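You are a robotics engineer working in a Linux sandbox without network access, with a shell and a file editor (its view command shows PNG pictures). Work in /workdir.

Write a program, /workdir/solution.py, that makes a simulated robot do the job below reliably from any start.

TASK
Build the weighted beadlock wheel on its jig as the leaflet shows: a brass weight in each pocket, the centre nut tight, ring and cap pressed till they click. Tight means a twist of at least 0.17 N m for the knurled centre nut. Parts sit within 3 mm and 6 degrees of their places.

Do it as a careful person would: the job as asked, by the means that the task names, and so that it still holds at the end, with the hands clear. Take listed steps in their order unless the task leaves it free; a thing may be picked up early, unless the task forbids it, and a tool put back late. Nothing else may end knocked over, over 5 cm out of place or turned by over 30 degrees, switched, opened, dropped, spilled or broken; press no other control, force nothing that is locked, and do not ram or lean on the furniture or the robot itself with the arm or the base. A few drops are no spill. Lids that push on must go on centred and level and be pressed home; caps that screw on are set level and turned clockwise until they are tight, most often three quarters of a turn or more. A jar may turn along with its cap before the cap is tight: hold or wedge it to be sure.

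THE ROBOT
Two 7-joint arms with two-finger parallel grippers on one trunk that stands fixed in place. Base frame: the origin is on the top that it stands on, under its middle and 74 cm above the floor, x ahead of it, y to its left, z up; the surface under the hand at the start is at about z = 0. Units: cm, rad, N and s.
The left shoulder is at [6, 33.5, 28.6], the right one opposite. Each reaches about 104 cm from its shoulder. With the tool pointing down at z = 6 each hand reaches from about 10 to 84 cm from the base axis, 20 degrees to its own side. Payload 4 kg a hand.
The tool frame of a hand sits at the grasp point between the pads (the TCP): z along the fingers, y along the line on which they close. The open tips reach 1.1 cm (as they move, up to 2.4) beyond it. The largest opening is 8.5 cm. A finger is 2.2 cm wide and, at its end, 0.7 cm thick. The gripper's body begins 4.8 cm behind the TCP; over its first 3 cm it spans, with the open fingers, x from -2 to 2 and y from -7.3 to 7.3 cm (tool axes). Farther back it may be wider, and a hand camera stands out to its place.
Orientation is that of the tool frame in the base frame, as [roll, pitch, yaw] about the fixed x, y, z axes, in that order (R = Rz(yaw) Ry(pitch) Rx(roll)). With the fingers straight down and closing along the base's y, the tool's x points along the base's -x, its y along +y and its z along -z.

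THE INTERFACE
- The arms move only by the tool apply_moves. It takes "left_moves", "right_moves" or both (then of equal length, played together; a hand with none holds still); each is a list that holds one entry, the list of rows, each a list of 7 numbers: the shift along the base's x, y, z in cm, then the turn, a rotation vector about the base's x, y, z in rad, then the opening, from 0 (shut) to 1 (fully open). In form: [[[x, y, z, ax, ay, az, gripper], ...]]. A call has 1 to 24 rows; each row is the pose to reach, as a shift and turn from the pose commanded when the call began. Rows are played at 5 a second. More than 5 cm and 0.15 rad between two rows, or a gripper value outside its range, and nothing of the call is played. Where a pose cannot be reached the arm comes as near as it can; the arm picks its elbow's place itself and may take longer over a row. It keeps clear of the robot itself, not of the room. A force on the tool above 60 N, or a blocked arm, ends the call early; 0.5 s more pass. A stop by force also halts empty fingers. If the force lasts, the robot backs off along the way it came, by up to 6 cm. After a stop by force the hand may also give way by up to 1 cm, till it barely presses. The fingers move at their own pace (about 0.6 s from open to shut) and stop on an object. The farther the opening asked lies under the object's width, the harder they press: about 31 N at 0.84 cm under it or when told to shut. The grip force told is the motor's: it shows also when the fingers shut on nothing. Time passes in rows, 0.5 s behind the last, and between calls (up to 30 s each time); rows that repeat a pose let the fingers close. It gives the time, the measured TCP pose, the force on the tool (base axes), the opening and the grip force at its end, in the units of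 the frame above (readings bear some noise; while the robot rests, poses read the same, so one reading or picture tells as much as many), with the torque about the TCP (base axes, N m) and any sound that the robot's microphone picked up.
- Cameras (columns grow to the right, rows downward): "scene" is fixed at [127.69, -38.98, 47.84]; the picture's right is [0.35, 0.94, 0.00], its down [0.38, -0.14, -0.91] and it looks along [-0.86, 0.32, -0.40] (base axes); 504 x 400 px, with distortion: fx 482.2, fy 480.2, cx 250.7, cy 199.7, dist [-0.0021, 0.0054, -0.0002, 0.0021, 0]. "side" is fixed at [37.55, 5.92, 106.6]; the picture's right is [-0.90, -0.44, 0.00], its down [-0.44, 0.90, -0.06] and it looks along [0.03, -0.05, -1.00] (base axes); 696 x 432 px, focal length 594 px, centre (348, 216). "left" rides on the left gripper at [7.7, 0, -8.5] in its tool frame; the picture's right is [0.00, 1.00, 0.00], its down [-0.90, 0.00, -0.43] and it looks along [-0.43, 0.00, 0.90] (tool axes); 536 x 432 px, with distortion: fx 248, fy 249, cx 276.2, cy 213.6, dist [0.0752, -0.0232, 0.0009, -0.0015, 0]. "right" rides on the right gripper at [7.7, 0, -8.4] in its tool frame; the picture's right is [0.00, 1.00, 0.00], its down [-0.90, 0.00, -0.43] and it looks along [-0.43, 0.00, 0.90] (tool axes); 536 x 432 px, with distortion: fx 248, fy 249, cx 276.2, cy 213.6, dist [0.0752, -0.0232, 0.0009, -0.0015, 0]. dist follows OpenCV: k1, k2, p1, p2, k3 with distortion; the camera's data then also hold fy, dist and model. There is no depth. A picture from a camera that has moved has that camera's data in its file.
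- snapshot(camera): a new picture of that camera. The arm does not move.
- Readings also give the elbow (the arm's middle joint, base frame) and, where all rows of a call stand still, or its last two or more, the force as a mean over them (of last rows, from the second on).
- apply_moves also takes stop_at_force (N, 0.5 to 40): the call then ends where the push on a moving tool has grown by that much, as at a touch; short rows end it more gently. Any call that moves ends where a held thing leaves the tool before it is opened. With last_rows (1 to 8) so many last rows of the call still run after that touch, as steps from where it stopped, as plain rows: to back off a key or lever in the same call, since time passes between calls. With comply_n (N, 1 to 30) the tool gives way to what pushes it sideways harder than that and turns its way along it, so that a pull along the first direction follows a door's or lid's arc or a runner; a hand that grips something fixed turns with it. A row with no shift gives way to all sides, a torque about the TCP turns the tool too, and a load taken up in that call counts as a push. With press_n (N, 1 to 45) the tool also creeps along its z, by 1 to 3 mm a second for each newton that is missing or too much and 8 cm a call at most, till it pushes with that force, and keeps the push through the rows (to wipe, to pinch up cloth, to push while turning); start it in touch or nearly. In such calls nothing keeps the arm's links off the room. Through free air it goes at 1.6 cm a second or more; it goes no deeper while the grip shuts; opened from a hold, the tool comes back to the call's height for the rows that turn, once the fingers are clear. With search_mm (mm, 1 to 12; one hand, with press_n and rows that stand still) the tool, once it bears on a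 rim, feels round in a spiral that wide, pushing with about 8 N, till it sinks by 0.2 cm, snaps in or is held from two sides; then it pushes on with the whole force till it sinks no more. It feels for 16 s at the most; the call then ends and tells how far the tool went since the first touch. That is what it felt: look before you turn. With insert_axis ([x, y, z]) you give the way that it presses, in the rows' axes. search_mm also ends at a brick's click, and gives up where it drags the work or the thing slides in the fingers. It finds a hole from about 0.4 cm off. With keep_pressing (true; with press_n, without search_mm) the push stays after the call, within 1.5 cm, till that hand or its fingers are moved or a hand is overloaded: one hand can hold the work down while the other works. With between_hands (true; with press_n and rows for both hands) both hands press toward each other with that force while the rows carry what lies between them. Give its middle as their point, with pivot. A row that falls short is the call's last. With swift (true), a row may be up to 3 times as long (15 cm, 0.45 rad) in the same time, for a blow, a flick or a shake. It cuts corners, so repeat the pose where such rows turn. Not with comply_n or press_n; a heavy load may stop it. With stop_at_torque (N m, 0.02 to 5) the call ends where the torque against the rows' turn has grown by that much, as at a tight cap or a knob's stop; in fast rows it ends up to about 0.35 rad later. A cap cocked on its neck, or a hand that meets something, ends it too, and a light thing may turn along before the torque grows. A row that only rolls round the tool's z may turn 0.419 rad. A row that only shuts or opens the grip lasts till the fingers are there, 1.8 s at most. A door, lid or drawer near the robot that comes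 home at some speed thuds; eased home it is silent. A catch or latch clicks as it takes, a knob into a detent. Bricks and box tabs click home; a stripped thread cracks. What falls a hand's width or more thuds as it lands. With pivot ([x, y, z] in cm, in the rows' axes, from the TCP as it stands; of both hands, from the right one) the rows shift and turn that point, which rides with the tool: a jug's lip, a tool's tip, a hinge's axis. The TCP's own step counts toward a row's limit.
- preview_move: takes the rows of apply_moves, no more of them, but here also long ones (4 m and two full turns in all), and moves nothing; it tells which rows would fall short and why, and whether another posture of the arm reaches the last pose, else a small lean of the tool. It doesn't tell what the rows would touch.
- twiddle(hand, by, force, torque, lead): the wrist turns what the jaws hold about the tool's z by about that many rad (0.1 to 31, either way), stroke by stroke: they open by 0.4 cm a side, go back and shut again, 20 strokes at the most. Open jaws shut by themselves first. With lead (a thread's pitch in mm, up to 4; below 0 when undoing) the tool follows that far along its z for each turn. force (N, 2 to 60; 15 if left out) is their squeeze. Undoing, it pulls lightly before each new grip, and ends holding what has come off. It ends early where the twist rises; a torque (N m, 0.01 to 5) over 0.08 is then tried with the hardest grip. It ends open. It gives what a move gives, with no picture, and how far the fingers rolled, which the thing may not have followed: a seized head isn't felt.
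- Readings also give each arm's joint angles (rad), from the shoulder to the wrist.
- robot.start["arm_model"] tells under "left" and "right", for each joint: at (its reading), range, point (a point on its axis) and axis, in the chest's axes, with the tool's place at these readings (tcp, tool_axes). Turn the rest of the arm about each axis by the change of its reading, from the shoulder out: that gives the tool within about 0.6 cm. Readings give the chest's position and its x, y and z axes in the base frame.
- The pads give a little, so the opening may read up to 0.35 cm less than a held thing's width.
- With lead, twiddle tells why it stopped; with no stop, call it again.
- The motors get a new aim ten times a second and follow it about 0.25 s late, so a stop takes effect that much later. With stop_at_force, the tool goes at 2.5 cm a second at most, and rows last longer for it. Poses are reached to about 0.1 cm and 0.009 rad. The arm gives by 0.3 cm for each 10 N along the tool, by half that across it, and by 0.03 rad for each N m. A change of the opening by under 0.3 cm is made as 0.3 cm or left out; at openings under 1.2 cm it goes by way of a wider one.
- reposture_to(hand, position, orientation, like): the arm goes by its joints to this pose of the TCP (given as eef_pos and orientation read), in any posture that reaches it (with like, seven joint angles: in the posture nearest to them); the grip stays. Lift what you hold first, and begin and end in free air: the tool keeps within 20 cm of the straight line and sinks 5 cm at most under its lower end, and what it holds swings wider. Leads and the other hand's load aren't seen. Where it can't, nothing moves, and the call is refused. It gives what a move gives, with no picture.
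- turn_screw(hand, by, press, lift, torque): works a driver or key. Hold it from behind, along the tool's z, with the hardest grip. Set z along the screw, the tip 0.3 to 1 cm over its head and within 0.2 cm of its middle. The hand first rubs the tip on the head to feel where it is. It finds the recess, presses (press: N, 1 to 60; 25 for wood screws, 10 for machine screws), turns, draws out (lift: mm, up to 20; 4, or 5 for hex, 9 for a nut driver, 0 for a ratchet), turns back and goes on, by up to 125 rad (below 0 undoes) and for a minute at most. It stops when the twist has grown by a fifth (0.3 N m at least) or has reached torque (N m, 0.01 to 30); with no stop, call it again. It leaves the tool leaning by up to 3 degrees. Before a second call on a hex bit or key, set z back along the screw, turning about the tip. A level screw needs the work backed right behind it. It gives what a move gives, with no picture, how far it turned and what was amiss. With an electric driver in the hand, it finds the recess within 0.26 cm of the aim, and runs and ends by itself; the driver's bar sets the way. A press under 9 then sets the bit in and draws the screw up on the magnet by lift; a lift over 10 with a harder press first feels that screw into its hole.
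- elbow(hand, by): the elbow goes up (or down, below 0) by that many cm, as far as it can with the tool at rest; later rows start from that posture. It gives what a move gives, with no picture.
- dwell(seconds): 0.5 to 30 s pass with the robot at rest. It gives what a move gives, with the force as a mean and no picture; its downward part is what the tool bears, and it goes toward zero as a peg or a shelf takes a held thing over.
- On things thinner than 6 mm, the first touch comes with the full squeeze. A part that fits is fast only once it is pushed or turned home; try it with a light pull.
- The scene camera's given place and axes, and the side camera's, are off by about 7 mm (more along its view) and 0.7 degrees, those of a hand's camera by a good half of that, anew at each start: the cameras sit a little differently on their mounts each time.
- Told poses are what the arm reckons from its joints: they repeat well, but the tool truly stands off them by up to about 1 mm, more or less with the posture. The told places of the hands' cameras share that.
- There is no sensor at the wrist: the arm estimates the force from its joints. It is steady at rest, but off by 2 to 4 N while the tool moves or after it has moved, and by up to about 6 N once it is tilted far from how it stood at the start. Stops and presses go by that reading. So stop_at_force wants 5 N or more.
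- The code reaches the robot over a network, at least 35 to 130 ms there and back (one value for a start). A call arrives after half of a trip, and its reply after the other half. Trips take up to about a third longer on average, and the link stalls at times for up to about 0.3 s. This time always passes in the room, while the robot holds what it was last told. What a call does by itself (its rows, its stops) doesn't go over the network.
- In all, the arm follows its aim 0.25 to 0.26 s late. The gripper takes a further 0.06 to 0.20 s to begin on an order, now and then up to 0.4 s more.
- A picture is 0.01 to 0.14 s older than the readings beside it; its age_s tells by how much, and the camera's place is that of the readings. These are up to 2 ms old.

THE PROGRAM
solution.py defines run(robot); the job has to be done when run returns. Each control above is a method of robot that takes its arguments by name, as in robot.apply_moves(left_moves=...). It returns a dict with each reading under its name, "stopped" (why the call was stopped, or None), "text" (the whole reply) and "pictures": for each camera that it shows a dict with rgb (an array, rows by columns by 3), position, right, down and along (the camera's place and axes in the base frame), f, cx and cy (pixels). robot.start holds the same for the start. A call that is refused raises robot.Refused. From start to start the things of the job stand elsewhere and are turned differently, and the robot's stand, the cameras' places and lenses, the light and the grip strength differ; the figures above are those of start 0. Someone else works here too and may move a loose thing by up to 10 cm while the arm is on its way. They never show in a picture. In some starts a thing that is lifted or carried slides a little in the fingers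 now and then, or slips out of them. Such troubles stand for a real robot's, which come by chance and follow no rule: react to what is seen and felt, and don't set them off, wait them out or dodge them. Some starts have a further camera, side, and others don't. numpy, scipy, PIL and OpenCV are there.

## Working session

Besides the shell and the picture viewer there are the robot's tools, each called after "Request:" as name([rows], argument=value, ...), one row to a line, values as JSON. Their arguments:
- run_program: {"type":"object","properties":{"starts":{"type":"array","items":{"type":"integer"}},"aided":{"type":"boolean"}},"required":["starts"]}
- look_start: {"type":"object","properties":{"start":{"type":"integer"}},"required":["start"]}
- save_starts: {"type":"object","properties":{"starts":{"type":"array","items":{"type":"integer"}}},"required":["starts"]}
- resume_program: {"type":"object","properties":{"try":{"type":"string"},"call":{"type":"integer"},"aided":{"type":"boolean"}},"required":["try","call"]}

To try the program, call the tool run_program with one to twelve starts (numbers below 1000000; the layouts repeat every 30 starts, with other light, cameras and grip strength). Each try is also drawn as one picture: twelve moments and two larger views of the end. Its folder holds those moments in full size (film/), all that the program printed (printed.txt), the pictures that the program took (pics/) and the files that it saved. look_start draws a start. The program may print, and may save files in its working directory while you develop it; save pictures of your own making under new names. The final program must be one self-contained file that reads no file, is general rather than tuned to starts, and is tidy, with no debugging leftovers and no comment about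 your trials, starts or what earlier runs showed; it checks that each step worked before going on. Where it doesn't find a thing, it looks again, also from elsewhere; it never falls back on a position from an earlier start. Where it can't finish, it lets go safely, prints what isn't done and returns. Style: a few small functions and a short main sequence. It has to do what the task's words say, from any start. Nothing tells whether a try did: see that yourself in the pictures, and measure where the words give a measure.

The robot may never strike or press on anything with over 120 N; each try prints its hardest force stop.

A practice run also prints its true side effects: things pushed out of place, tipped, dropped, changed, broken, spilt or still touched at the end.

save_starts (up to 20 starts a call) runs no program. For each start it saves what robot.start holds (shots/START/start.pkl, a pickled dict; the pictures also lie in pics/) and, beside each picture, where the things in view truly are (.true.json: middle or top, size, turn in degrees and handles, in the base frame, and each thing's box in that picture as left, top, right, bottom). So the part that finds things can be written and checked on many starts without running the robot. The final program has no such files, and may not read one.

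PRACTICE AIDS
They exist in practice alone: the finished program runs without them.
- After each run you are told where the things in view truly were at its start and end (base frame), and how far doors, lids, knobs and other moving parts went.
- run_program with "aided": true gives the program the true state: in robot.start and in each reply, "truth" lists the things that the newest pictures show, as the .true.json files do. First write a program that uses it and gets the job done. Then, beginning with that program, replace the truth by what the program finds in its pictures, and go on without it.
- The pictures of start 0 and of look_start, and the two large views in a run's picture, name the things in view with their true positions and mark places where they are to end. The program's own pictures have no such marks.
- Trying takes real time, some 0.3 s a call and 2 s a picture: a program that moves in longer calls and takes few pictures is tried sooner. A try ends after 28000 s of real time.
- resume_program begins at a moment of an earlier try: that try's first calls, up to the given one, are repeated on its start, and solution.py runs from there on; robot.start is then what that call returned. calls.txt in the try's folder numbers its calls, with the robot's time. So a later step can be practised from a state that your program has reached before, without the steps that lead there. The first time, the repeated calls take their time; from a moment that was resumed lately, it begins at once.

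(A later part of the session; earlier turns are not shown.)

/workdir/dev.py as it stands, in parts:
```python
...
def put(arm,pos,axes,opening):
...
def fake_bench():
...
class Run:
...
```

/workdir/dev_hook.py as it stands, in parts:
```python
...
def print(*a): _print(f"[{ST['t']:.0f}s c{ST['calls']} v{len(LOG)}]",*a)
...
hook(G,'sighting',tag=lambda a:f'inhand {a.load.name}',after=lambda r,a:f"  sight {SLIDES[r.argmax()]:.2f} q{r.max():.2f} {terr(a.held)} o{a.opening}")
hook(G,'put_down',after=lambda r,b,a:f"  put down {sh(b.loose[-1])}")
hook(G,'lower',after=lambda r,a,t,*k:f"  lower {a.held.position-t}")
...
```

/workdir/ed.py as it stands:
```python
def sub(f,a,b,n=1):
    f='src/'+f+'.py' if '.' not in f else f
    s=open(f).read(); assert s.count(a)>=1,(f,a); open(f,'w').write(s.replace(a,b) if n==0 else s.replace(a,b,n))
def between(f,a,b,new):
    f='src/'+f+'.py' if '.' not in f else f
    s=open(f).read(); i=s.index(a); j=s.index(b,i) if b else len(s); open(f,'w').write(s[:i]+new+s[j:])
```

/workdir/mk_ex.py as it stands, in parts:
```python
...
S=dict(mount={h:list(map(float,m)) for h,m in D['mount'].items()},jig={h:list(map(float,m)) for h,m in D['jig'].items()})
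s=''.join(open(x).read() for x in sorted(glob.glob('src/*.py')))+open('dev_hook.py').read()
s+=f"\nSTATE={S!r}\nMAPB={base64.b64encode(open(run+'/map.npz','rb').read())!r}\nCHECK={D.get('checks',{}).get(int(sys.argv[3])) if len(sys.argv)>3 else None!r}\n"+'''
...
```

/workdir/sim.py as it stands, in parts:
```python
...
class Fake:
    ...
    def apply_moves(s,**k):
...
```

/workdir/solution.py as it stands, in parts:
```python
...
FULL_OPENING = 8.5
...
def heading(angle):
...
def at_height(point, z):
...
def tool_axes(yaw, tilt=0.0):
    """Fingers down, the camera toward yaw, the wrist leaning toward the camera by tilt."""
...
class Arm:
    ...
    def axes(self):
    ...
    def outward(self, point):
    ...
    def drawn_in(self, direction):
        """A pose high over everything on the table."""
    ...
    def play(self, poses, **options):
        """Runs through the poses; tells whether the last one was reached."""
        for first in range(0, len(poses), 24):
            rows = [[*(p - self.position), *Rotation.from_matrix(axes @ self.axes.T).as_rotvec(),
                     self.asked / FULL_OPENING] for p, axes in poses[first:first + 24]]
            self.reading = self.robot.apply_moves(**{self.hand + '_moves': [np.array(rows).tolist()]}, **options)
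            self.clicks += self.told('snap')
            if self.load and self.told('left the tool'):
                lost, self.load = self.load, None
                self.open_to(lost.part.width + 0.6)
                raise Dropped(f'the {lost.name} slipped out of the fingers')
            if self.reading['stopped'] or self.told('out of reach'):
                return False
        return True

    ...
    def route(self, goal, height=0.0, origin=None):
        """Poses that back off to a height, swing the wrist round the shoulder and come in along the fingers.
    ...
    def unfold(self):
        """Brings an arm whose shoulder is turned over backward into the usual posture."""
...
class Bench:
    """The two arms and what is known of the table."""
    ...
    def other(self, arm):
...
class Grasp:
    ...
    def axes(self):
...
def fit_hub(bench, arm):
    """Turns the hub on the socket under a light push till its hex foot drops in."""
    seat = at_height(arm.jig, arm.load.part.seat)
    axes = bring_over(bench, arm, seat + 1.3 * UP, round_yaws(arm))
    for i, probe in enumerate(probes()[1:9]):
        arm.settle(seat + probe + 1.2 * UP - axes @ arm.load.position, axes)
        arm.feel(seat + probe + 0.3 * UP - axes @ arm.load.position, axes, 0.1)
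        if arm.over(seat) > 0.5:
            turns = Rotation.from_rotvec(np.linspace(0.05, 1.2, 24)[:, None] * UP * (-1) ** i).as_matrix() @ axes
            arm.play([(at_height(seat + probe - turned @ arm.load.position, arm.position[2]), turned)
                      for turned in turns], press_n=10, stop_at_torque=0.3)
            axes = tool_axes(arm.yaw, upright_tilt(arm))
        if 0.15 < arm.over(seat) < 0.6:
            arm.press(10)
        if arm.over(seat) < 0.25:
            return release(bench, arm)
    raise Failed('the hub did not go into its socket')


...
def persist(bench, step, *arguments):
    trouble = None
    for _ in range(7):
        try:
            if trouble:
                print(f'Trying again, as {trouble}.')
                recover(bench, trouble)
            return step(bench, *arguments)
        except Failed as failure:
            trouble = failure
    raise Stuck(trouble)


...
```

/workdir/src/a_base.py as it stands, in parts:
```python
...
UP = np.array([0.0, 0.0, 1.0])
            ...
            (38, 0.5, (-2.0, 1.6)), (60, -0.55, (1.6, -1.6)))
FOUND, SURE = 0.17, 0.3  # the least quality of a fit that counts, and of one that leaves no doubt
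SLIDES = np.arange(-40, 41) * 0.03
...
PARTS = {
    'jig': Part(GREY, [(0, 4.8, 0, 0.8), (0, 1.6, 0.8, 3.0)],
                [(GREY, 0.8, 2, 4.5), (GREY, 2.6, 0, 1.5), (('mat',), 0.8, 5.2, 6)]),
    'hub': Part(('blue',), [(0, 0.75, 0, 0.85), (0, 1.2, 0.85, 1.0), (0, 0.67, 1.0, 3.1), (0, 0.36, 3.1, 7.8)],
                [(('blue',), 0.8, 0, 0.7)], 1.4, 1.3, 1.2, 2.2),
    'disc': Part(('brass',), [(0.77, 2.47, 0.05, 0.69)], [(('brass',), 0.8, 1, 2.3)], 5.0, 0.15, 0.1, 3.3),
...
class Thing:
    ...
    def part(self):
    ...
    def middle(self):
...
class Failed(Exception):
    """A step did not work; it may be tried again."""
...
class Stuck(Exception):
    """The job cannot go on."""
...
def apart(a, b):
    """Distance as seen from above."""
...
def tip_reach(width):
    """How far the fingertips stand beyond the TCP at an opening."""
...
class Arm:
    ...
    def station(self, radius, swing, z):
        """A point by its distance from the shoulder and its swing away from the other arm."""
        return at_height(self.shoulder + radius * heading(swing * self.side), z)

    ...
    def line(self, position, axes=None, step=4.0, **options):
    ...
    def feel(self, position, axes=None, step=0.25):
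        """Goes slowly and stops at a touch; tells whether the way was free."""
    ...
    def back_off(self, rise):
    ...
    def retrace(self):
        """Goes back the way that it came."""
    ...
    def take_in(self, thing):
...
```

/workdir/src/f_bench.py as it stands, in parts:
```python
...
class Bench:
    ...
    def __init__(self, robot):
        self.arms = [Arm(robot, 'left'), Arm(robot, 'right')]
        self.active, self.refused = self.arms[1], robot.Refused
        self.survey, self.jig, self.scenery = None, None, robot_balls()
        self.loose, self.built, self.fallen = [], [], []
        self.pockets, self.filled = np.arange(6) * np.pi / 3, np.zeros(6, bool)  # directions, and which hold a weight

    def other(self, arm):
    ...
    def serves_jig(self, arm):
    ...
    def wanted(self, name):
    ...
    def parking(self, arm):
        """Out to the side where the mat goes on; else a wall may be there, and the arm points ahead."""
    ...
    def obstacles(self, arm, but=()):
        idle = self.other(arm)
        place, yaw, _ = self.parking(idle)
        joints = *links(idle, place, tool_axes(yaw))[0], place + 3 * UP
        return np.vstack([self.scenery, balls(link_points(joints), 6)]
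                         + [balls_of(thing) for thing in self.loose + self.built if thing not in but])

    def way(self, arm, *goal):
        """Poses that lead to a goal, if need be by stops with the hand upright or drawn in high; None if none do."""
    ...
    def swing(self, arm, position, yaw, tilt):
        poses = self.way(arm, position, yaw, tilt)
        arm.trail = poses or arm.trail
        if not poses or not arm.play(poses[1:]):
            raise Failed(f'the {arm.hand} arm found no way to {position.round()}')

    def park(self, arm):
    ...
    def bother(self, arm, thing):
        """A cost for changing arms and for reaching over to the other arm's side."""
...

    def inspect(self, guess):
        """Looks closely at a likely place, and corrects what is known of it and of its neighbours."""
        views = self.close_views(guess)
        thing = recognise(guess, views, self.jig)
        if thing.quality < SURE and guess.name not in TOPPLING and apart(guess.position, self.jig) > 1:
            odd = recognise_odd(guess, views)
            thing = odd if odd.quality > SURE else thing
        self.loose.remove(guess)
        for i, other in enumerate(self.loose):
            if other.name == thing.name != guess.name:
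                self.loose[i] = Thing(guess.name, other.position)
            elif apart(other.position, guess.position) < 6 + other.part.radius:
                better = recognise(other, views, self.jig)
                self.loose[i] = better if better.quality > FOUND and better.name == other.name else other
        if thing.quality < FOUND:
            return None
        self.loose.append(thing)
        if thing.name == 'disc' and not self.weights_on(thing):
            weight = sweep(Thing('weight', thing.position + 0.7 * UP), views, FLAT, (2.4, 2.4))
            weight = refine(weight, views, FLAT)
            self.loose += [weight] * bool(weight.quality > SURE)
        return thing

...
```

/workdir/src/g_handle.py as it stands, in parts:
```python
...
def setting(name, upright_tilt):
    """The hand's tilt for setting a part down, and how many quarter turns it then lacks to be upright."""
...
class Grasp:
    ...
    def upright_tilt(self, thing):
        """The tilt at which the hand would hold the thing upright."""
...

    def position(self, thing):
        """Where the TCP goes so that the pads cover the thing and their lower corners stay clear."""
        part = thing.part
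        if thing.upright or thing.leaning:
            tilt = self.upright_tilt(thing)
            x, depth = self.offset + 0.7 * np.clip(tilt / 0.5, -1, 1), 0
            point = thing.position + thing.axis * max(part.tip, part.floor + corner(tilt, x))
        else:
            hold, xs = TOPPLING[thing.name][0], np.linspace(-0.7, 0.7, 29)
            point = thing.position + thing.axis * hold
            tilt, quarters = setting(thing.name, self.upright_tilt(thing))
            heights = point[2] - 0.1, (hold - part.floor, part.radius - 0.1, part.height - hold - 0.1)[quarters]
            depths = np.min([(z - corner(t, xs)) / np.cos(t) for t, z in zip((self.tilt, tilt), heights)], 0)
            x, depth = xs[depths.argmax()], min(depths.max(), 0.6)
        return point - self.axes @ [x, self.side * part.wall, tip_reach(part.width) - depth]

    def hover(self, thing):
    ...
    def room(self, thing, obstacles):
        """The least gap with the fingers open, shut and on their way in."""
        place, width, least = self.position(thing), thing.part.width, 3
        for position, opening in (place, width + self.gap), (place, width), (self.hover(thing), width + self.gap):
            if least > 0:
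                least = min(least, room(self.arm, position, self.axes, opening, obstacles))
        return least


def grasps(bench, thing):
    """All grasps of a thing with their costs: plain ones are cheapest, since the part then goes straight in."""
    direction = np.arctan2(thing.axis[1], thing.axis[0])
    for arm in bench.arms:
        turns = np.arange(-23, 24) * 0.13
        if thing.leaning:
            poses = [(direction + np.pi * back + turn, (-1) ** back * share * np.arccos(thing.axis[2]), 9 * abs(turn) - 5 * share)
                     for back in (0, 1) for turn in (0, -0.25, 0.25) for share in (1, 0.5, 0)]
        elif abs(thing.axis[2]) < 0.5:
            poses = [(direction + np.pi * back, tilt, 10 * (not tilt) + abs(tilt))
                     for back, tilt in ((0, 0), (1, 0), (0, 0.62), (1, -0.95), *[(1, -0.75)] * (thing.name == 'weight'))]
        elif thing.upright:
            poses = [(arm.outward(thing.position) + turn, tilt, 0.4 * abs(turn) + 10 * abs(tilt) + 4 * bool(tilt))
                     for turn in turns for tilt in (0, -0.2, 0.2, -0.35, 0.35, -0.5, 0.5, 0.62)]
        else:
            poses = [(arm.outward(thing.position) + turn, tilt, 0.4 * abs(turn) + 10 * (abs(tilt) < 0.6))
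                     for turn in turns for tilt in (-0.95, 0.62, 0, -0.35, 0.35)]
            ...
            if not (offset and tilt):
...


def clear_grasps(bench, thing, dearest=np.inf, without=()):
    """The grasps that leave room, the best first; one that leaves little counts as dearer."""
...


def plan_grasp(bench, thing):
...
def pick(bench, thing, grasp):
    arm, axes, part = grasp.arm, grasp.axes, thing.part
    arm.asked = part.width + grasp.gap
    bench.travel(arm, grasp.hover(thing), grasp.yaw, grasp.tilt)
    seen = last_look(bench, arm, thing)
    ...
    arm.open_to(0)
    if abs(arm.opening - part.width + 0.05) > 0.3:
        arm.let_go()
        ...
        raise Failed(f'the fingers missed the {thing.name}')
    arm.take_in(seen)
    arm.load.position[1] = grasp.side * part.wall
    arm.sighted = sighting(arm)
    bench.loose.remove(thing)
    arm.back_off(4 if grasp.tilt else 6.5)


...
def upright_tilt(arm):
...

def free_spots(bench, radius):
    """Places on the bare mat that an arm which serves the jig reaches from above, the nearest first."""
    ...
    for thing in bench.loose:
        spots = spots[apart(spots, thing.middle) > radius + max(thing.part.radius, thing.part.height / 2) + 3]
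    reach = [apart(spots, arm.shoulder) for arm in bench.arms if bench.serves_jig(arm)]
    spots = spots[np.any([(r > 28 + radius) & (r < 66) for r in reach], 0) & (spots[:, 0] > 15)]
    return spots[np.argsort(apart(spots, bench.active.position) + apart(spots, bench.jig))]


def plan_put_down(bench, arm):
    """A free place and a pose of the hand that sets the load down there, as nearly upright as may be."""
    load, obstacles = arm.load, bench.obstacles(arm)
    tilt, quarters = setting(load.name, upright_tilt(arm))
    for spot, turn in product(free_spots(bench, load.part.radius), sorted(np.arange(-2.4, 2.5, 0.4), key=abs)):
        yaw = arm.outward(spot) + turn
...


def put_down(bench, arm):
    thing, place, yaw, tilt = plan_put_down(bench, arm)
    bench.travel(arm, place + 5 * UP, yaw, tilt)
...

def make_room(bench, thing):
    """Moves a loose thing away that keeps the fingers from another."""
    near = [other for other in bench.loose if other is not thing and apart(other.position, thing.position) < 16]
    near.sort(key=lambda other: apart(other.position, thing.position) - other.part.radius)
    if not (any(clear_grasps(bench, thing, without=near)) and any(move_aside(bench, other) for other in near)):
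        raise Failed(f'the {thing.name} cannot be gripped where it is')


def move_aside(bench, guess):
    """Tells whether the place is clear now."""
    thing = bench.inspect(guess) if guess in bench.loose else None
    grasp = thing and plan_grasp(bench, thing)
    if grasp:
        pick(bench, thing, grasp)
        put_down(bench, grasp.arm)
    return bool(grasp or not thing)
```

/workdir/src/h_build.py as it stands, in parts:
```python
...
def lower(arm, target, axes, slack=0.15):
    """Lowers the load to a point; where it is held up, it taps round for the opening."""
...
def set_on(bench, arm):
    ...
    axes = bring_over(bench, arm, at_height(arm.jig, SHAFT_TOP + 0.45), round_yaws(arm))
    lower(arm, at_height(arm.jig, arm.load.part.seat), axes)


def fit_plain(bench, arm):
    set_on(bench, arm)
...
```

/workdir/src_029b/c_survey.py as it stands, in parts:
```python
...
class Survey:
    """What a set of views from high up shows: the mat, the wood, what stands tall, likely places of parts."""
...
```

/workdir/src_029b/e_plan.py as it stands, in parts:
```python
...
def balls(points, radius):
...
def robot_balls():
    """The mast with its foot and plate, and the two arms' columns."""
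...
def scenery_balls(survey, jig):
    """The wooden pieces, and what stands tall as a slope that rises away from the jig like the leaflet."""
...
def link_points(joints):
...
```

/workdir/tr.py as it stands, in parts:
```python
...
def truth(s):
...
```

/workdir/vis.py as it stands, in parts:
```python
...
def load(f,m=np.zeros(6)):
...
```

```bash
cd /workdir && cat > ex_keep.py <<'EOF'

def run(robot):
    import pickle,re,sys
    sys.stdout=open('log.txt','w',buffering=1)
    b=Bench(robot); out=[]
    for a in b.arms: a.asked=4.0; a.unfold(); a.play(a.route(a.drawn_in(0.7*a.side),height=33))
    for arm in b.arms:
        idle=b.other(arm)
        for park in (0.7,0.0):
            idle.play(idle.route(idle.drawn_in(park*idle.side),height=33))
            for yawrel in (-2.0,-1.0,0,1.0,2.0):
                start=np.array([24,-10*arm.side,25.])
                arm.play(arm.route((start,arm.outward(start)+yawrel,0),height=25))
                for th,z in product((0.5,1.0,1.4,1.75),(2,8,14,20,28)):
                    P=[at_height(idle.shoulder+r*heading(th*arm.side),z) for r in np.arange(27,8.5,-0.8)]
                    poses=[(p,tool_axes(arm.outward(p)+yawrel)) for p in P]
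                    rows=[[*(p-arm.position),*Rotation.from_matrix(ax@arm.axes.T).as_rotvec(),0.5] for p,ax in poses]
                    try: t=robot.preview_move(**{arm.hand+'_moves':[np.array(rows).tolist()]})['text']
                    except robot.Refused as e: t='REFUSED '+str(e)
                    if not out: print(t)
                    out.append((arm.hand,park,yawrel,th,z,poses,t))
            arm.play(arm.route(arm.drawn_in(0.7*arm.side),height=33))
    pickle.dump(out,open('keep.pkl','wb'))
EOF
cat src/*.py ex_keep.py > solution.py
```

```text
(no output)
```

Request:
run_program(starts=[0], aided=true)

```text
start 0: the program crashed; ended at 52 s after 114 calls; force stops 1, the hardest at 71 N; side effects: none; picture: runs/031_start0/film.png
truly, at the start (base frame, cm): hex hub middle [52.6, 4.6, 3.9], turned -30.0 degrees; brass disc middle [65.4, -4.1, 0.4], turned -108.0 degrees; inner rim middle [32.1, -28.4, 0.9], turned 116.0 degrees; trail tyre middle [22.0, 17.3, 1.9], turned 94.0 degrees; retaining plate middle [50.5, -19.6, 0.6], turned 31.0 degrees; spoked outer rim middle [56.8, -4.8, 0.6], turned 74.0 degrees; brass weight middle [33.1, -18.5, 1.1], turned 110.0 degrees; brass weight middle [22.1, 0.6, 1.1], turned 46.0 degrees; brass weight middle [40.6, 5.1, 1.1], turned 126.0 degrees; brass weight middle [37.1, -12.2, 1.1], turned 152.0 degrees; brass weight middle [9.4, -0.5, 1.1], turned -153.0 degrees; brass weight middle [48.1, -3.6, 1.9], turned -44.0 degrees; beadlock ring middle [68.4, 7.5, 2.5], turned -6.0 degrees; knurled centre nut middle [64.4, -10.4, 0.8], turned -125.0 degrees; hub cap middle [84.7, 5.8, 0.6], turned -149.0 degrees; leaflet middle [55.8, 25.5, 13.3], turned -6.0 degrees
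truly, at the end (base frame, cm): hex hub middle [52.6, 4.6, 3.9], turned -30.0 degrees; brass disc middle [65.4, -4.1, 0.4], turned -108.0 degrees; inner rim middle [32.1, -28.4, 0.9], turned 116.0 degrees; trail tyre middle [22.0, 17.3, 1.9], turned 94.0 degrees; retaining plate middle [50.5, -19.6, 0.6], turned 31.0 degrees; spoked outer rim middle [56.8, -4.8, 0.6], turned 74.0 degrees; brass weight middle [33.1, -18.5, 1.1], turned 110.0 degrees; brass weight middle [22.1, 0.6, 1.1], turned 46.0 degrees; brass weight middle [40.6, 5.1, 1.1], turned 126.0 degrees; brass weight middle [37.1, -12.2, 1.1], turned 152.0 degrees; brass weight middle [9.4, -0.5, 1.1], turned -153.0 degrees; brass weight middle [48.1, -3.6, 1.9], turned -44.0 degrees; beadlock ring middle [68.4, 7.5, 2.5], turned -6.0 degrees; knurled centre nut middle [64.4, -10.4, 0.8], turned -125.0 degrees; hub cap middle [84.7, 5.8, 0.6], turned -149.0 degrees; weight block middle [29.0, -5.8, 0.6], turned 0.0 degrees
Traceback (most recent call last):
  File "solution.py", line 1461, in run
    arm.play(arm.route((start,arm.outward(start)+yawrel,0),height=25))
    ~~~~~~~~^^^^^^^^^^^^^^^^^^^^^^^^^^^^^^^^^^^^^^^^^^^^^^^^^^^^^^^^^^
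  File "solution.py", line 217, in play
    self.reading = self.robot.apply_moves(**{self.hand + '_moves': [np.array(rows).tolist()]}, **options)
                   ~~~~~~~~~~~~~~~~~~~~~~^^^^^^^^^^^^^^^^^^^^^^^^^^^^^^^^^^^^^^^^^^^^^^^^^^^^^^^^^^^^^^^^
Refused: row 1 steps farther than a row can; nothing moved
```

```bash
cd /workdir && head -c 1500 runs/031_start0/log.txt; echo; grep -v preview runs/031_start0/calls.txt | tr '\n' ';'; sed -n '/def parking/,/^$/p' src/f_bench.py
```

```text
left hand would fall short: row 19, 20, 21, 22, 23, 24 (row 19: the arm would meet the robot's body; short by 0.9 cm and 0.017 rad; no clear posture reaches the last pose from here; it does with the tool turned by [-0.244, 0.471, 0.0] rad about the base axes)

1 5.5 s apply_moves;2 11.3 s apply_moves;3 13.5 s apply_moves;4 14.4 s apply_moves;5 20.3 s apply_moves;26 24.8 s apply_moves;47 28.6 s apply_moves;68 32.2 s apply_moves;89 35.8 s apply_moves;110 42.4 s apply_moves;111 44.0 s apply_moves;112 46.9 s apply_moves;113 52.3 s apply_moves;    def parking(self, arm):
        """Out to the side where the mat goes on; else a wall may be there, and the arm points ahead."""
        return arm.drawn_in(0.7 * arm.side * bool(self.survey and self.survey.shows_mat(arm.station(34, 0.8, 0))))
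```

View /workdir/runs/031_start0/film.png

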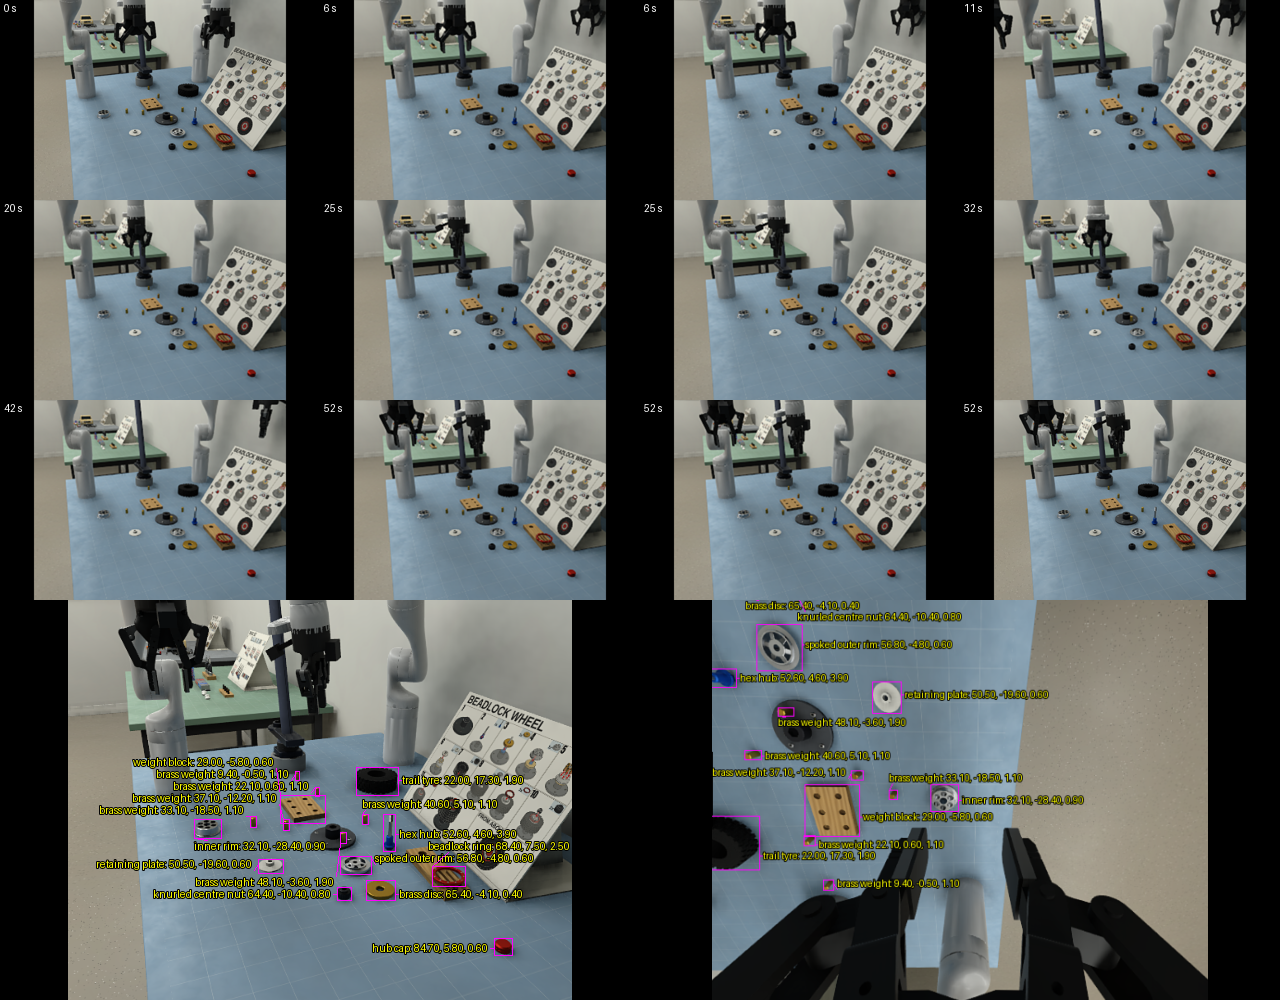

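```bash
cd /workdir && cat > e1.py <<'EOF'
from ed import *
between('a_base',"        for first in range(0, len(poses), 24):","            self.clicks +=","""        for first in range(0, len(poses), 23):
            rows = np.array([[*(p - self.position), *Rotation.from_matrix(axes @ self.axes.T).as_rotvec(),
                              self.asked / FULL_OPENING] for p, axes in poses[first:first + 23]])
            if np.linalg.norm(rows[0, :3]) > 4.5 or np.linalg.norm(rows[0, 3:6]) > 0.14:
                rows = np.vstack([[*rows[0, :6] / 2, rows[0, 6]], rows])
            self.reading = self.robot.apply_moves(**{self.hand + '_moves': [rows.tolist()]}, **options)
""")
sub('h_build',"np.linspace(0.05, 1.2, 24)","np.linspace(0.05, 1.2, 23)")
sub('h_build',"        except Failed as failure:","        except (Failed, bench.refused) as failure:")
EOF
python3 e1.py; cat src/*.py ex_keep.py > solution.py; python3 - <<'EOF'
import numpy as np
M=np.load('/workdir/runs/030_start200/map.npz'); m=M['mat']; ys=np.arange(-72,72,.25); print(ys[m[(30+8)*4]][[0,-1]])
for s in (188,193,194,198,201,203,206,207):
    m=np.load(f'/workdir/runs/030_start{s}/map.npz')['mat']; print(s,ys[m[(30+8)*4]][[0,-1]])
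EOF
```

```text
[-70.25  69.5 ]
188 [-60.    68.25]
193 [-70.25  60.  ]
194 [-69.    59.75]
198 [-70.25  59.75]
201 [-71.5  65. ]
203 [-71.75  49.75]
206 [-70.    68.75]
207 [-70.  69.]
```

Request:
run_program(starts=[200], aided=true)

```text
start 200: the program ran to its end; ended at 142 s after 440 calls; force stops 0; side effects: none; picture: runs/032_start200/film.png
truly, at the start (base frame, cm): hex hub middle [43.9, -39.9, 3.9], turned 81.0 degrees; brass disc middle [50.5, -29.7, 0.4], turned -176.0 degrees; inner rim middle [17.7, 39.3, 0.9], turned 152.0 degrees; trail tyre middle [37.8, 32.0, 1.9], turned 85.0 degrees; retaining plate middle [24.2, 26.9, 0.6], turned 20.0 degrees; spoked outer rim middle [12.7, -2.6, 0.6], turned 113.0 degrees; brass weight middle [29.7, -12.1, 1.1], turned 33.0 degrees; brass weight middle [28.7, -1.9, 1.9], turned -7.0 degrees; brass weight middle [41.9, 20.0, 1.1], turned 148.0 degrees; brass weight middle [50.7, 23.3, 1.1], turned -15.0 degrees; brass weight middle [45.6, 5.9, 1.1], turned 12.0 degrees; brass weight middle [33.1, -8.8, 1.1], turned 173.0 degrees; beadlock ring middle [41.2, -9.0, 2.5], turned -100.0 degrees; knurled centre nut middle [24.7, -8.6, 0.8], turned -98.0 degrees; hub cap middle [15.7, -17.5, 0.6], turned 86.0 degrees; ring rest middle [41.9, -4.8, 1.1], turned -100.0 degrees
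truly, at the end (base frame, cm): hex hub middle [43.9, -39.9, 3.9], turned 81.0 degrees; brass disc middle [50.5, -29.7, 0.4], turned -176.0 degrees; inner rim middle [17.7, 39.3, 0.9], turned 152.0 degrees; trail tyre middle [37.8, 32.0, 1.9], turned 85.0 degrees; retaining plate middle [24.2, 26.9, 0.6], turned 20.0 degrees; spoked outer rim middle [12.7, -2.6, 0.6], turned 113.0 degrees; brass weight middle [29.7, -12.1, 1.1], turned 33.0 degrees; brass weight middle [28.7, -1.9, 1.9], turned -7.0 degrees; brass weight middle [41.9, 20.0, 1.1], turned 148.0 degrees; brass weight middle [50.7, 23.3, 1.1], turned -15.0 degrees; brass weight middle [45.6, 5.9, 1.1], turned 12.0 degrees; brass weight middle [33.1, -8.8, 1.1], turned 173.0 degrees; beadlock ring middle [41.2, -9.0, 2.5], turned -100.0 degrees; knurled centre nut middle [24.7, -8.6, 0.8], turned -98.0 degrees; hub cap middle [15.7, -17.5, 0.6], turned 86.0 degrees; weight block middle [29.2, 16.0, 0.6], turned -90.0 degrees
```

```bash
cd /workdir && cat > t_keep.py <<'EOF'
exec(open('dev.py').read())
import re,collections
K=pickle.load(open('runs/032_start200/keep.pkl','rb')); B=fake_bench(); A={a.hand:a for a in B.arms}
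print(collections.Counter(re.sub(r'[-\d.]+','',(re.search(r'\(row \d+: ([^;]*)',k[-1]) or [0,k[-1][:50]])[1]) for k in K))
def gap(arm,park,p,ax):
    idle=B.other(arm); B.parking=lambda a:a.drawn_in(park*a.side)
    return room(arm,p,ax,4,B.obstacles(arm),slack=50)
for hand in 'left','right':
  for park in .7,0.:
    print(hand,park,'(first short r / model gap at the row before) rows: yawrel,theta; cols z=2,8,14,20,28')
    lines=collections.defaultdict(list)
    for h,pk,yr,th,z,poses,t in K:
        if h==hand and pk==park:
            m=re.search(r'\(row (\d+): ([^;]*)',t)
            if not m: lines[yr,th].append('    -     '); continue
            i=int(m[1])-1; w='o' if 'other arm' in m[2] else 'b' if 'body' in m[2] else '?'
            lines[yr,th].append(f"{w}{27-.8*i:4.1f}/{gap(A[hand],park,*poses[max(i-1,0)]):4.1f}")
    for yr in (-2.,-1.,0,1.,2.): print(f'{yr:4}',' | '.join(' '.join(lines[yr,th]) for th in (1.0,1.4)))
EOF
python3 t_keep.py
```

```text
Counter({'the arm would meet the other arm': 252, "the arm would meet the robot's body": 148})
left 0.7 (first short r / model gap at the row before) rows: yawrel,theta; cols z=2,8,14,20,28
-2.0 b11.8/-0.7 b11.8/-0.7 o11.8/-0.7 o12.6/ 0.0 o11.8/-0.7 | b11.8/-0.4 b11.8/-0.4 b11.8/-0.4 o12.6/ 0.4 o11.8/-0.4
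-1.0 b14.2/-1.0 b14.2/-1.0 o15.0/-0.2 o15.8/ 0.5 o 9.4/-4.1 | b12.6/-0.2 o12.6/-0.2 o13.4/ 0.4 o11.0/-0.3 o10.2/-0.5
   0 b12.6/-2.2 o13.4/-1.3 o14.2/-0.5 o11.8/-3.0 o 9.4/-4.7 | b14.2/-0.7 b14.2/-0.7 o15.0/ 0.1 o15.8/ 0.9 o 8.6/-5.5
 1.0 b11.8/-0.5 b11.8/-0.5 b11.8/-0.5 o12.6/ 0.2 o11.8/-0.5 | b11.0/-1.0 o11.0/-1.0 o11.8/-0.2 o12.6/ 0.5 o11.0/-1.0
 2.0 o11.0/-4.0 o10.2/-4.6 o11.0/-4.0 o11.8/-2.8 o 8.6/-3.3 | b10.2/-1.2 o10.2/-1.2 o10.2/-1.2 o11.8/ 0.3 o11.0/-0.4
left 0.0 (first short r / model gap at the row before) rows: yawrel,theta; cols z=2,8,14,20,28
-2.0 b11.8/-2.9 b11.8/-2.9 o11.8/-2.9 o12.6/-2.3 o11.8/-2.9 | b11.8/-1.2 b11.8/-1.2 o11.8/-1.2 o12.6/-0.4 o11.8/-1.2
-1.0 b14.2/-2.7 b14.2/-2.7 o15.0/-2.1 o15.8/-1.5 o11.0/-4.7 | b12.6/-0.6 o13.4/-0.0 o14.2/ 0.6 o11.0/-1.5 o10.2/-2.3
   0 b12.6/-4.9 o13.4/-4.3 o14.2/-3.6 o11.0/-6.2 o11.0/-6.2 | b14.2/-1.3 b14.2/-1.3 o15.0/-0.5 o15.8/ 0.2 o 9.4/-5.9
 1.0 b11.8/-3.2 b11.8/-3.2 b11.8/-3.2 o12.6/-2.3 o11.8/-3.2 | b11.0/-2.9 o11.0/-2.9 o11.8/-2.1 o12.6/-1.3 o11.8/-2.1
 2.0 o11.0/-4.7 o10.2/-5.1 o11.0/-4.7 o11.8/-4.0 o 8.6/-5.4 | o10.2/-2.6 o10.2/-2.6 o10.2/-2.6 o11.0/-1.8 o11.0/-1.8
right 0.7 (first short r / model gap at the row before) rows: yawrel,theta; cols z=2,8,14,20,28
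-2.0 o11.0/-4.0 o10.2/-4.6 o11.0/-4.0 o11.8/-2.8 o 8.6/-3.3 | b10.2/-1.2 o10.2/-1.2 o10.2/-1.2 o11.0/-0.4 o11.0/-0.4
-1.0 b11.8/-0.5 b11.8/-0.5 b11.8/-0.5 o12.6/ 0.2 o11.8/-0.5 | b11.0/-1.0 o11.0/-1.0 o11.8/-0.2 o12.6/ 0.5 o11.8/-0.2
   0 b13.4/-1.3 o13.4/-1.3 o14.2/-0.5 o11.0/-3.8 o11.8/-2.7 | b14.2/-0.7 b14.2/-0.7 o15.8/ 0.9 o15.8/ 0.9 o 9.4/-5.0
 1.0 b14.2/-1.0 b14.2/-1.0 o15.0/-0.2 o15.8/ 0.5 o11.8/-3.0 | b12.6/-0.2 o13.4/ 0.4 o14.2/ 1.0 o11.0/-0.3 o10.2/-0.5
 2.0 b11.8/-0.7 b11.8/-0.7 o11.8/-0.7 o12.6/ 0.0 o11.8/-0.7 | b11.8/-0.4 b11.8/-0.4 o11.8/-0.4 o12.6/ 0.4 o11.8/-0.4
right 0.0 (first short r / model gap at the row before) rows: yawrel,theta; cols z=2,8,14,20,28
-2.0 o10.2/-5.1 b10.2/-5.1 o11.0/-4.7 o11.0/-4.4 o10.2/-4.0 | b10.2/-2.6 b10.2/-2.6 o10.2/-2.6 o11.0/-1.8 o10.2/-2.6
-1.0 b11.8/-3.2 b11.8/-3.2 b11.8/-3.2 o12.6/-2.3 o11.0/-4.1 | b11.0/-2.9 b11.0/-2.9 o11.8/-2.1 o12.6/-1.3 o11.8/-2.1
   0 b13.4/-4.3 o13.4/-4.3 o13.4/-4.3 o10.2/-6.8 o13.4/-4.3 | b14.2/-1.3 b14.2/-1.3 o15.0/-0.5 o15.8/ 0.2 o11.0/-4.4
 1.0 b14.2/-2.7 b14.2/-2.7 o15.0/-2.1 o15.0/-2.1 o13.4/-3.4 | b12.6/-0.6 o13.4/-0.0 o14.2/ 0.6 o11.8/-0.7 o 9.4/-3.1
 2.0 b11.8/-2.9 b11.8/-2.9 b11.8/-2.9 o11.8/-2.9 o11.0/-3.6 | b11.8/-1.2 b11.8/-1.2 o11.8/-1.2 o12.6/-0.4 o11.0/-2.0
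```

```bash
cd /workdir && cat > e1.py <<'EOF'
from ed import *
sub('a_base',"FOUND, SURE = 0.17, 0.3 ","FOUND, SURE = 0.17, 0.33 ")
sub('f_bench',"balls(link_points(joints), 6)]","balls(link_points(joints), 6), balls([idle.shoulder], 7)]")
sub('f_bench',"""        arm.trail = poses or arm.trail
        if not poses or not arm.play(poses[1:]):
            raise Failed(f'the {arm.hand} arm found no way to {position.round()}')
""","""        if not poses:
            raise Failed(f'the {arm.hand} arm found no way to {position.round()}')
        arrived = arm.play(poses[1:])
        if arrived or np.linalg.norm(arm.position - poses[0][0]) > 5:
            arm.trail = poses
        if not arrived:
            arm.retrace()
            raise Failed(f'the {arm.hand} arm was held up on its way')
""")
sub('f_bench',"better if better.quality > FOUND and better.name == other.name else other","better if self.plausible(better) and better.name == other.name else other")
sub('f_bench',"        if thing.quality < FOUND:\n","        if not self.plausible(thing):\n")
sub('f_bench',"[weight] * bool(weight.quality > SURE)","[weight] * self.plausible(weight)")
sub('f_bench',"    def inspect(self, guess):",'''    def plausible(self, thing):
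        """Any brass shape fits on the disc, so a weight there has to stand on top and fit well."""
        if thing.name == 'weight' and any(o.name == 'disc' and apart(o.position, thing.middle) < 2.8 for o in self.loose):
            return bool(thing.upright and thing.position[2] > 0.5 and thing.quality > SURE)
        return bool(thing.quality > FOUND)

    def inspect(self, guess):''')
sub('g_handle','''    def position(self, thing):
''','''    def by_ends(self, thing):
        return abs(thing.axis @ self.axes[:, 1]) > 0.9

    def width(self, thing):
        return thing.part.height if self.by_ends(thing) else thing.part.width

    def position(self, thing):
''')
sub('g_handle',"""        else:
            hold, xs""","""        elif self.by_ends(thing):
            point, x, depth = thing.middle, self.offset, thing.middle[2] - 0.12
        else:
            hold, xs""")
sub('g_handle',"tip_reach(part.width) - depth","tip_reach(self.width(thing)) - depth")
sub('g_handle',"self.position(thing), thing.part.width, 3","self.position(thing), self.width(thing), 3")
between('g_handle',"def grasps(bench, thing):","def clear_grasps",'''def hand_poses(arm, thing):
    """The ways to take a thing, as yaw, tilt, offset and cost; plain ones are cheapest."""
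    direction, lean = np.arctan2(thing.axis[1], thing.axis[0]), np.arccos(np.clip(thing.axis[2], -1, 1))
    yaws = [(arm.outward(thing.position) + turn, 0.4 * abs(turn)) for turn in np.arange(-23, 24) * 0.13]
    if thing.upright:
        ways = [(0, 0, 0)] + [(tilt, 0, 4 + 10 * abs(tilt)) for tilt in (-0.2, 0.2, -0.35, 0.35, -0.5, 0.5, 0.62)]
        ways += [(0, -0.55, 3.85), (0, 0.55, 3.85)] * (thing.name == 'weight')
    elif thing.leaning:
        return [(direction + np.pi * back + turn, (-1) ** back * share * lean, 0, 9 * abs(turn) - 5 * share)
                for back, turn, share in product((0, 1), (0, -0.25, 0.25), (1, 0.5, 0))]
    elif thing.axis[2] > -0.5:
        along = [(0, 0, 10), (1, 0, 10), (0, 0.62, 0.6), (1, -0.95, 1)] + [(1, -0.75, 0.8)] * (thing.name == 'weight')
        return [(direction + np.pi * back, tilt, 0, cost) for back, tilt, cost in along] + [
            (direction + turn, 0, offset, 14 + 4 * abs(offset)) for turn in (-np.pi / 2, np.pi / 2)
            for offset in (0, -0.5, 0.5, -0.9, 0.9) if thing.name != 'hub']
    else:
        ways = [(tilt, 0, 10 * (abs(tilt) < 0.6)) for tilt in (-0.95, 0.62, 0, -0.35, 0.35)]
    return [(yaw, tilt, offset, cost + more) for (yaw, cost), (tilt, offset, more) in product(yaws, ways)]


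def grasps(bench, thing):
    for arm in bench.arms:
        base = bench.bother(arm, thing) + 4 * (not bench.serves_jig(arm))
        for (*pose, cost), side in product(hand_poses(arm, thing), (1, -1) if thing.part.wall else (1,)):
            yield base + cost, arm, *pose, side


''')
sub('g_handle',"""    arm, axes, part = grasp.arm, grasp.axes, thing.part
    arm.asked = part.width + grasp.gap
""","""    arm, axes, width = grasp.arm, grasp.axes, grasp.width(thing)
    arm.asked = width + grasp.gap
""")
sub('g_handle',"abs(arm.opening - part.width + 0.05)","abs(arm.opening - width + 0.05)")
sub('g_handle',"arm.load.position[1] = grasp.side * part.wall","arm.load.position[1] += grasp.side * thing.part.wall - arm.load.middle[1]")
sub('g_handle',"""    arm.back_off(4 if grasp.tilt else 6.5)
""","""    away = apart(seen.middle, bench.jig)
    if not bench.wanted('tyre') and 1 < away < PARTS['tyre'].radius + thing.part.radius + 0.8:
        arm.line(arm.position + at_height((seen.middle - bench.jig) * 1.5 / away, 1), step=0.5)  # out from under the tyre
    arm.back_off(4 if grasp.tilt else 6.5)
""")
sub('g_handle',"    tilt, quarters = setting(load.name, upright_tilt(arm))\n    for spot, turn in product(free_spots(bench, load.part.radius), ","    tilt, quarters = (0, 1) if abs(load.axis[1]) > 0.9 else setting(load.name, upright_tilt(arm))\n    for spot, turn in product(free_spots(bench, load.part.radius, shun), ")
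sub('g_handle',"def plan_put_down(bench, arm):","def plan_put_down(bench, arm, shun):")
sub('g_handle',"def put_down(bench, arm):\n    thing, place, yaw, tilt = plan_put_down(bench, arm)","def put_down(bench, arm, shun=()):\n    thing, place, yaw, tilt = plan_put_down(bench, arm, shun)")
sub('g_handle',"def free_spots(bench, radius):","def free_spots(bench, radius, shun):")
sub('g_handle',"""        spots = spots[apart(spots, thing.middle) > radius + max(thing.part.radius, thing.part.height / 2) + 3]
""","""        size = max(thing.part.radius, thing.part.height / 2)
        spots = spots[apart(spots, thing.middle) > radius + size + (10 if thing in shun else 3)]
""")
between('g_handle',"def make_room","",'''def make_room(bench, thing):
    """Moves a loose thing away that keeps the fingers from another."""
    near = [other for other in bench.loose if other is not thing and apart(other.position, thing.position) < 16]
    near.sort(key=lambda other: apart(other.position, thing.position) - other.part.radius)
    if not (any(clear_grasps(bench, thing, without=near)) and any(move_aside(bench, other) for other in near)):
        raise Failed(f'the {thing.name} cannot be gripped where it is')


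def move_aside(bench, guess):
    """Tells whether the place is clear now."""
    thing = bench.inspect(guess) if guess in bench.loose else None
    grasp = thing and plan_grasp(bench, thing)
    if grasp:
        pick(bench, thing, grasp)
        put_down(bench, grasp.arm, shun=[thing.position])
    return bool(grasp or not thing)
''')
sub('g_handle',"""        size = max(thing.part.radius, thing.part.height / 2)
        spots = spots[apart(spots, thing.middle) > radius + size + (10 if thing in shun else 3)]
""","""        spots = spots[apart(spots, thing.middle) > radius + max(thing.part.radius, thing.part.height / 2) + 3]
    for place in shun:
        spots = spots[apart(spots, place) > radius + 10]
""")
sub('h_build',"""    lower(arm, at_height(arm.jig, arm.load.part.seat), axes)
""","""    lower(arm, at_height(arm.jig, arm.load.part.seat), axes)
    if arm.feel(arm.position - 1.2 * UP, axes, 0.15):
        raise Stuck(f'nothing on the jig bears the {arm.load.name}')
""")
sub('dev_hook.py','after=lambda r,b,a:f"  put down','after=lambda r,b,a,*k:f"  put down')
EOF
python3 e1.py; cat > t_state.py <<'EOF'
exec(open('dev.py').read())
def state(d,call):
    R=Run(d); B=R.B
    M=dict(np.load(d+'/map.npz')); B.survey=Survey.__new__(Survey); Survey.wood=property(lambda s:M['wood']); B.survey.__dict__.update({k:M[k] for k in('mat','tall','table')})
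    B.jig=B.arms[0].jig; B.scenery=np.vstack([robot_balls(),scenery_balls(B.survey,B.jig)])
    C=R.D['checks'][call]; mk=lambda L:[Thing(n,np.array(p),np.array(a),q) for n,p,a,q in L]
    B.loose,B.built=mk(C['loose']),mk(C['built'])
    for a in B.arms: p,y,t=B.parking(a); put(a,p,tool_axes(y),4); a.asked=4
    return R,B
EOF
cat > t1.py <<'EOF'
exec(open('t_state.py').read())
R,B=state('runs/030_start200',474); w=[t for t in B.loose if t.name=='weight'][0]; print(w)
for g in islice(clear_grasps(B,w),6): print(g.arm.hand,round(g.yaw,2),round(g.tilt,2),g.offset,g.gap,g.position(w),round(g.room(w,B.obstacles(g.arm,but=[w])),2),bool(B.way(g.arm,g.hover(w),g.yaw,g.tilt)))
rest=[t for t in truth(20) if t['name']=='ring rest'][0]; print(rest)
S=B.scenery[(B.scenery[:,3]==.3)&(apart(B.scenery,rest['centre'])<10)]; a=np.radians(rest['yaw']); L=(S[:,:2]-rest['centre'][:2])@np.array([[np.cos(a),-np.sin(a)],[np.sin(a),np.cos(a)]]); L=L[abs(L[:,1])<4]; print(L.min(0),L.max(0))
R,B=state('runs/030_start188',112); d=[t for t in B.loose if t.name=='disc'][0]; a=B.arms[0]
for z in (2.3,6.3,10.5,14,17.7,22): print(z,round(room(a,np.array([10.02,-20.3,z]),tool_axes(-2.79),5,B.obstacles(a,but=[d])),2),end='; ')
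for g in islice(clear_grasps(B,d),4): print(g.arm.hand,round(g.yaw,2),round(g.tilt,2),g.offset,g.gap,g.position(d),round(g.room(d,B.obstacles(g.arm,but=[d])),2),bool(B.way(g.arm,g.hover(d),g.yaw,g.tilt)))
EOF
python3 t1.py; sed -i 's/t,z,poses,t in K/t,z,poses,t in K/; s/\*poses\[max(i-1,0)\]/*poses[i]/' t_keep.py; python3 t_keep.py | grep -o "/ *-\?[0-9.]*" | tr -d '/ ' | sort -n | tail -12 | tr '\n' ' '
```

```text
Thing(name='weight', position=array([42.17,  5.13,  0.52]), axis=array([ 0.99, -0.11,  0.  ]), quality=0.316551020944586)
right -1.68 0 0 1.1 [43.26  5.01  2.51] 0.74 True
right 1.46 0 0 1.1 [43.26  5.01  2.51] 0.74 True
left -1.68 0 0 1.1 [43.26  5.01  2.51] 0.74 True
left 1.46 0 0 1.1 [43.26  5.01  2.51] 0.74 True
right -1.68 0 0 0.6 [43.26  5.01  2.51] 0.74 True
right 1.46 0 0 0.6 [43.26  5.01  2.51] 0.74 True
-1.2 -1.2 -1.2 -1.2 -1.0 -1.0 -1.0 -1.0     Traceback (most recent call last):
  File "/workdir/t1.py", line 4, in <module>
    rest=[t for t in truth(20) if t['name']=='ring rest'][0]; print(rest)
         ~~~~~~~~~~~~~~~~~~~~~~~~~~~~~~~~~~~~~~~~~~~~~~~~^^^
IndexError: list index out of range
```

```bash
cd /workdir && cat > e1.py <<'EOF'
from ed import *
sub('f_bench',"balls([idle.shoulder], 7)","balls([idle.shoulder], 6.6)")
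sub('f_bench',"        self.loose, self.built, self.fallen = [], [], []\n","        self.loose, self.built, self.fallen = [], [], []\n        self.failed_grasps = []\n")
sub('g_handle',"14 + 4 * abs(offset)","14 + 1.5 * abs(offset)")
sub('g_handle',"""def grasps(bench, thing):
""",'''def grasps(bench, thing):
    """All grasps of a thing with their costs; one like those that just failed is dearer."""
''')
sub('g_handle',"""        for (*pose, cost), side in product(hand_poses(arm, thing), (1, -1) if thing.part.wall else (1,)):
            yield base + cost, arm, *pose, side
""","""        for (yaw, tilt, offset, cost), side in product(hand_poses(arm, thing), (1, -1) if thing.part.wall else (1,)):
            alike = [abs(np.sin(yaw - g.yaw)) < 0.2 and abs(tilt * heading(yaw) - g.tilt * heading(g.yaw)).max() < 0.15
                     and abs(offset * heading(yaw) - g.offset * heading(g.yaw)).max() < 0.2 for g in bench.failed_grasps]
            yield base + cost + 5 * sum(alike), arm, yaw, tilt, offset, side
""")
sub('g_handle',"""    arm.asked = width + grasp.gap
""","""    arm.asked = width + grasp.gap
    bench.failed_grasps.append(grasp)
""")
sub('g_handle',"""    arm.take_in(seen)
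""","""    bench.failed_grasps.clear()
    arm.take_in(seen)
""")
EOF
python3 e1.py; cat > t1.py <<'EOF'
exec(open('t_state.py').read())
R,B=state('runs/030_start200',474); w=[t for t in B.loose if t.name=='weight'][0]
for k in range(4):
    g=plan_grasp(B,w); print(g.arm.hand,round(g.yaw,2),round(g.tilt,2),g.offset,g.gap,g.position(w),round(g.room(w,B.obstacles(g.arm,but=[w])),2)); B.failed_grasps.append(g)
rest=[t for e in R.L for t in e['truth'] if t['name']=='ring rest'][0]; print(rest)
S=B.scenery[(B.scenery[:,3]==.3)&(apart(B.scenery,rest['centre'])<10)]; a=np.radians(rest['yaw']); Q=np.array([[np.cos(a),-np.sin(a)],[np.sin(a),np.cos(a)]]); L=(S[:,:2]-rest['centre'][:2])@Q; L=L[abs(L[:,1])<4]; print(L.min(0),L.max(0),(w.middle[:2]-rest['centre'][:2])@Q)
R,B=state('runs/030_start188',112); d=[t for t in B.loose if t.name=='disc'][0]; a=B.arms[0]
for z in (2.3,6.3,10.5,14,17.7,22): print(z,round(room(a,np.array([10.02,-20.3,z]),tool_axes(-2.79),5,B.obstacles(a,but=[d])),2),end='; ')
for g in islice(clear_grasps(B,d),4): print(g.arm.hand,round(g.yaw,2),round(g.tilt,2),g.offset,g.gap,g.position(d),round(g.room(d,B.obstacles(g.arm,but=[d])),2),bool(B.way(g.arm,g.hover(d),g.yaw,g.tilt)))
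EOF
python3 t1.py
```

```text
right -1.68 0 0 1.1 [43.26  5.01  2.51] 0.74
right -1.68 0 0.5 1.1 [43.31  5.5   2.51] 1.24
right -1.68 0 0.9 1.1 [43.36  5.9   2.51] 1.63
right -1.68 0 -0.5 1.1 [43.21  4.51  2.51] 0.24
{'name': 'ring rest', 'centre': [41.9, -4.8, 1.1], 'size': [15.6, 4.8, 2.2], 'yaw': -100.0, 'tilt': 0, 'foot_top_z': [0.0, 2.2]}
[-7.87 -2.53] [7.59 2.42] [-9.89 -0.36]
2.3 -0.47; 6.3 -0.47; 10.5 -0.47; 14 -0.02; 17.7 0.5; 22 0.5; left -1.23 -0.2 0 1.1 [ 10.03 -20.28   2.37] 1.09 True
left -0.84 -0.2 0 1.1 [  9.98 -20.31   2.37] 0.98 True
left -0.71 -0.2 0 1.1 [  9.97 -20.32   2.37] 1.28 True
left -0.58 -0.2 0 1.1 [  9.96 -20.34   2.37] 1.38 True
```

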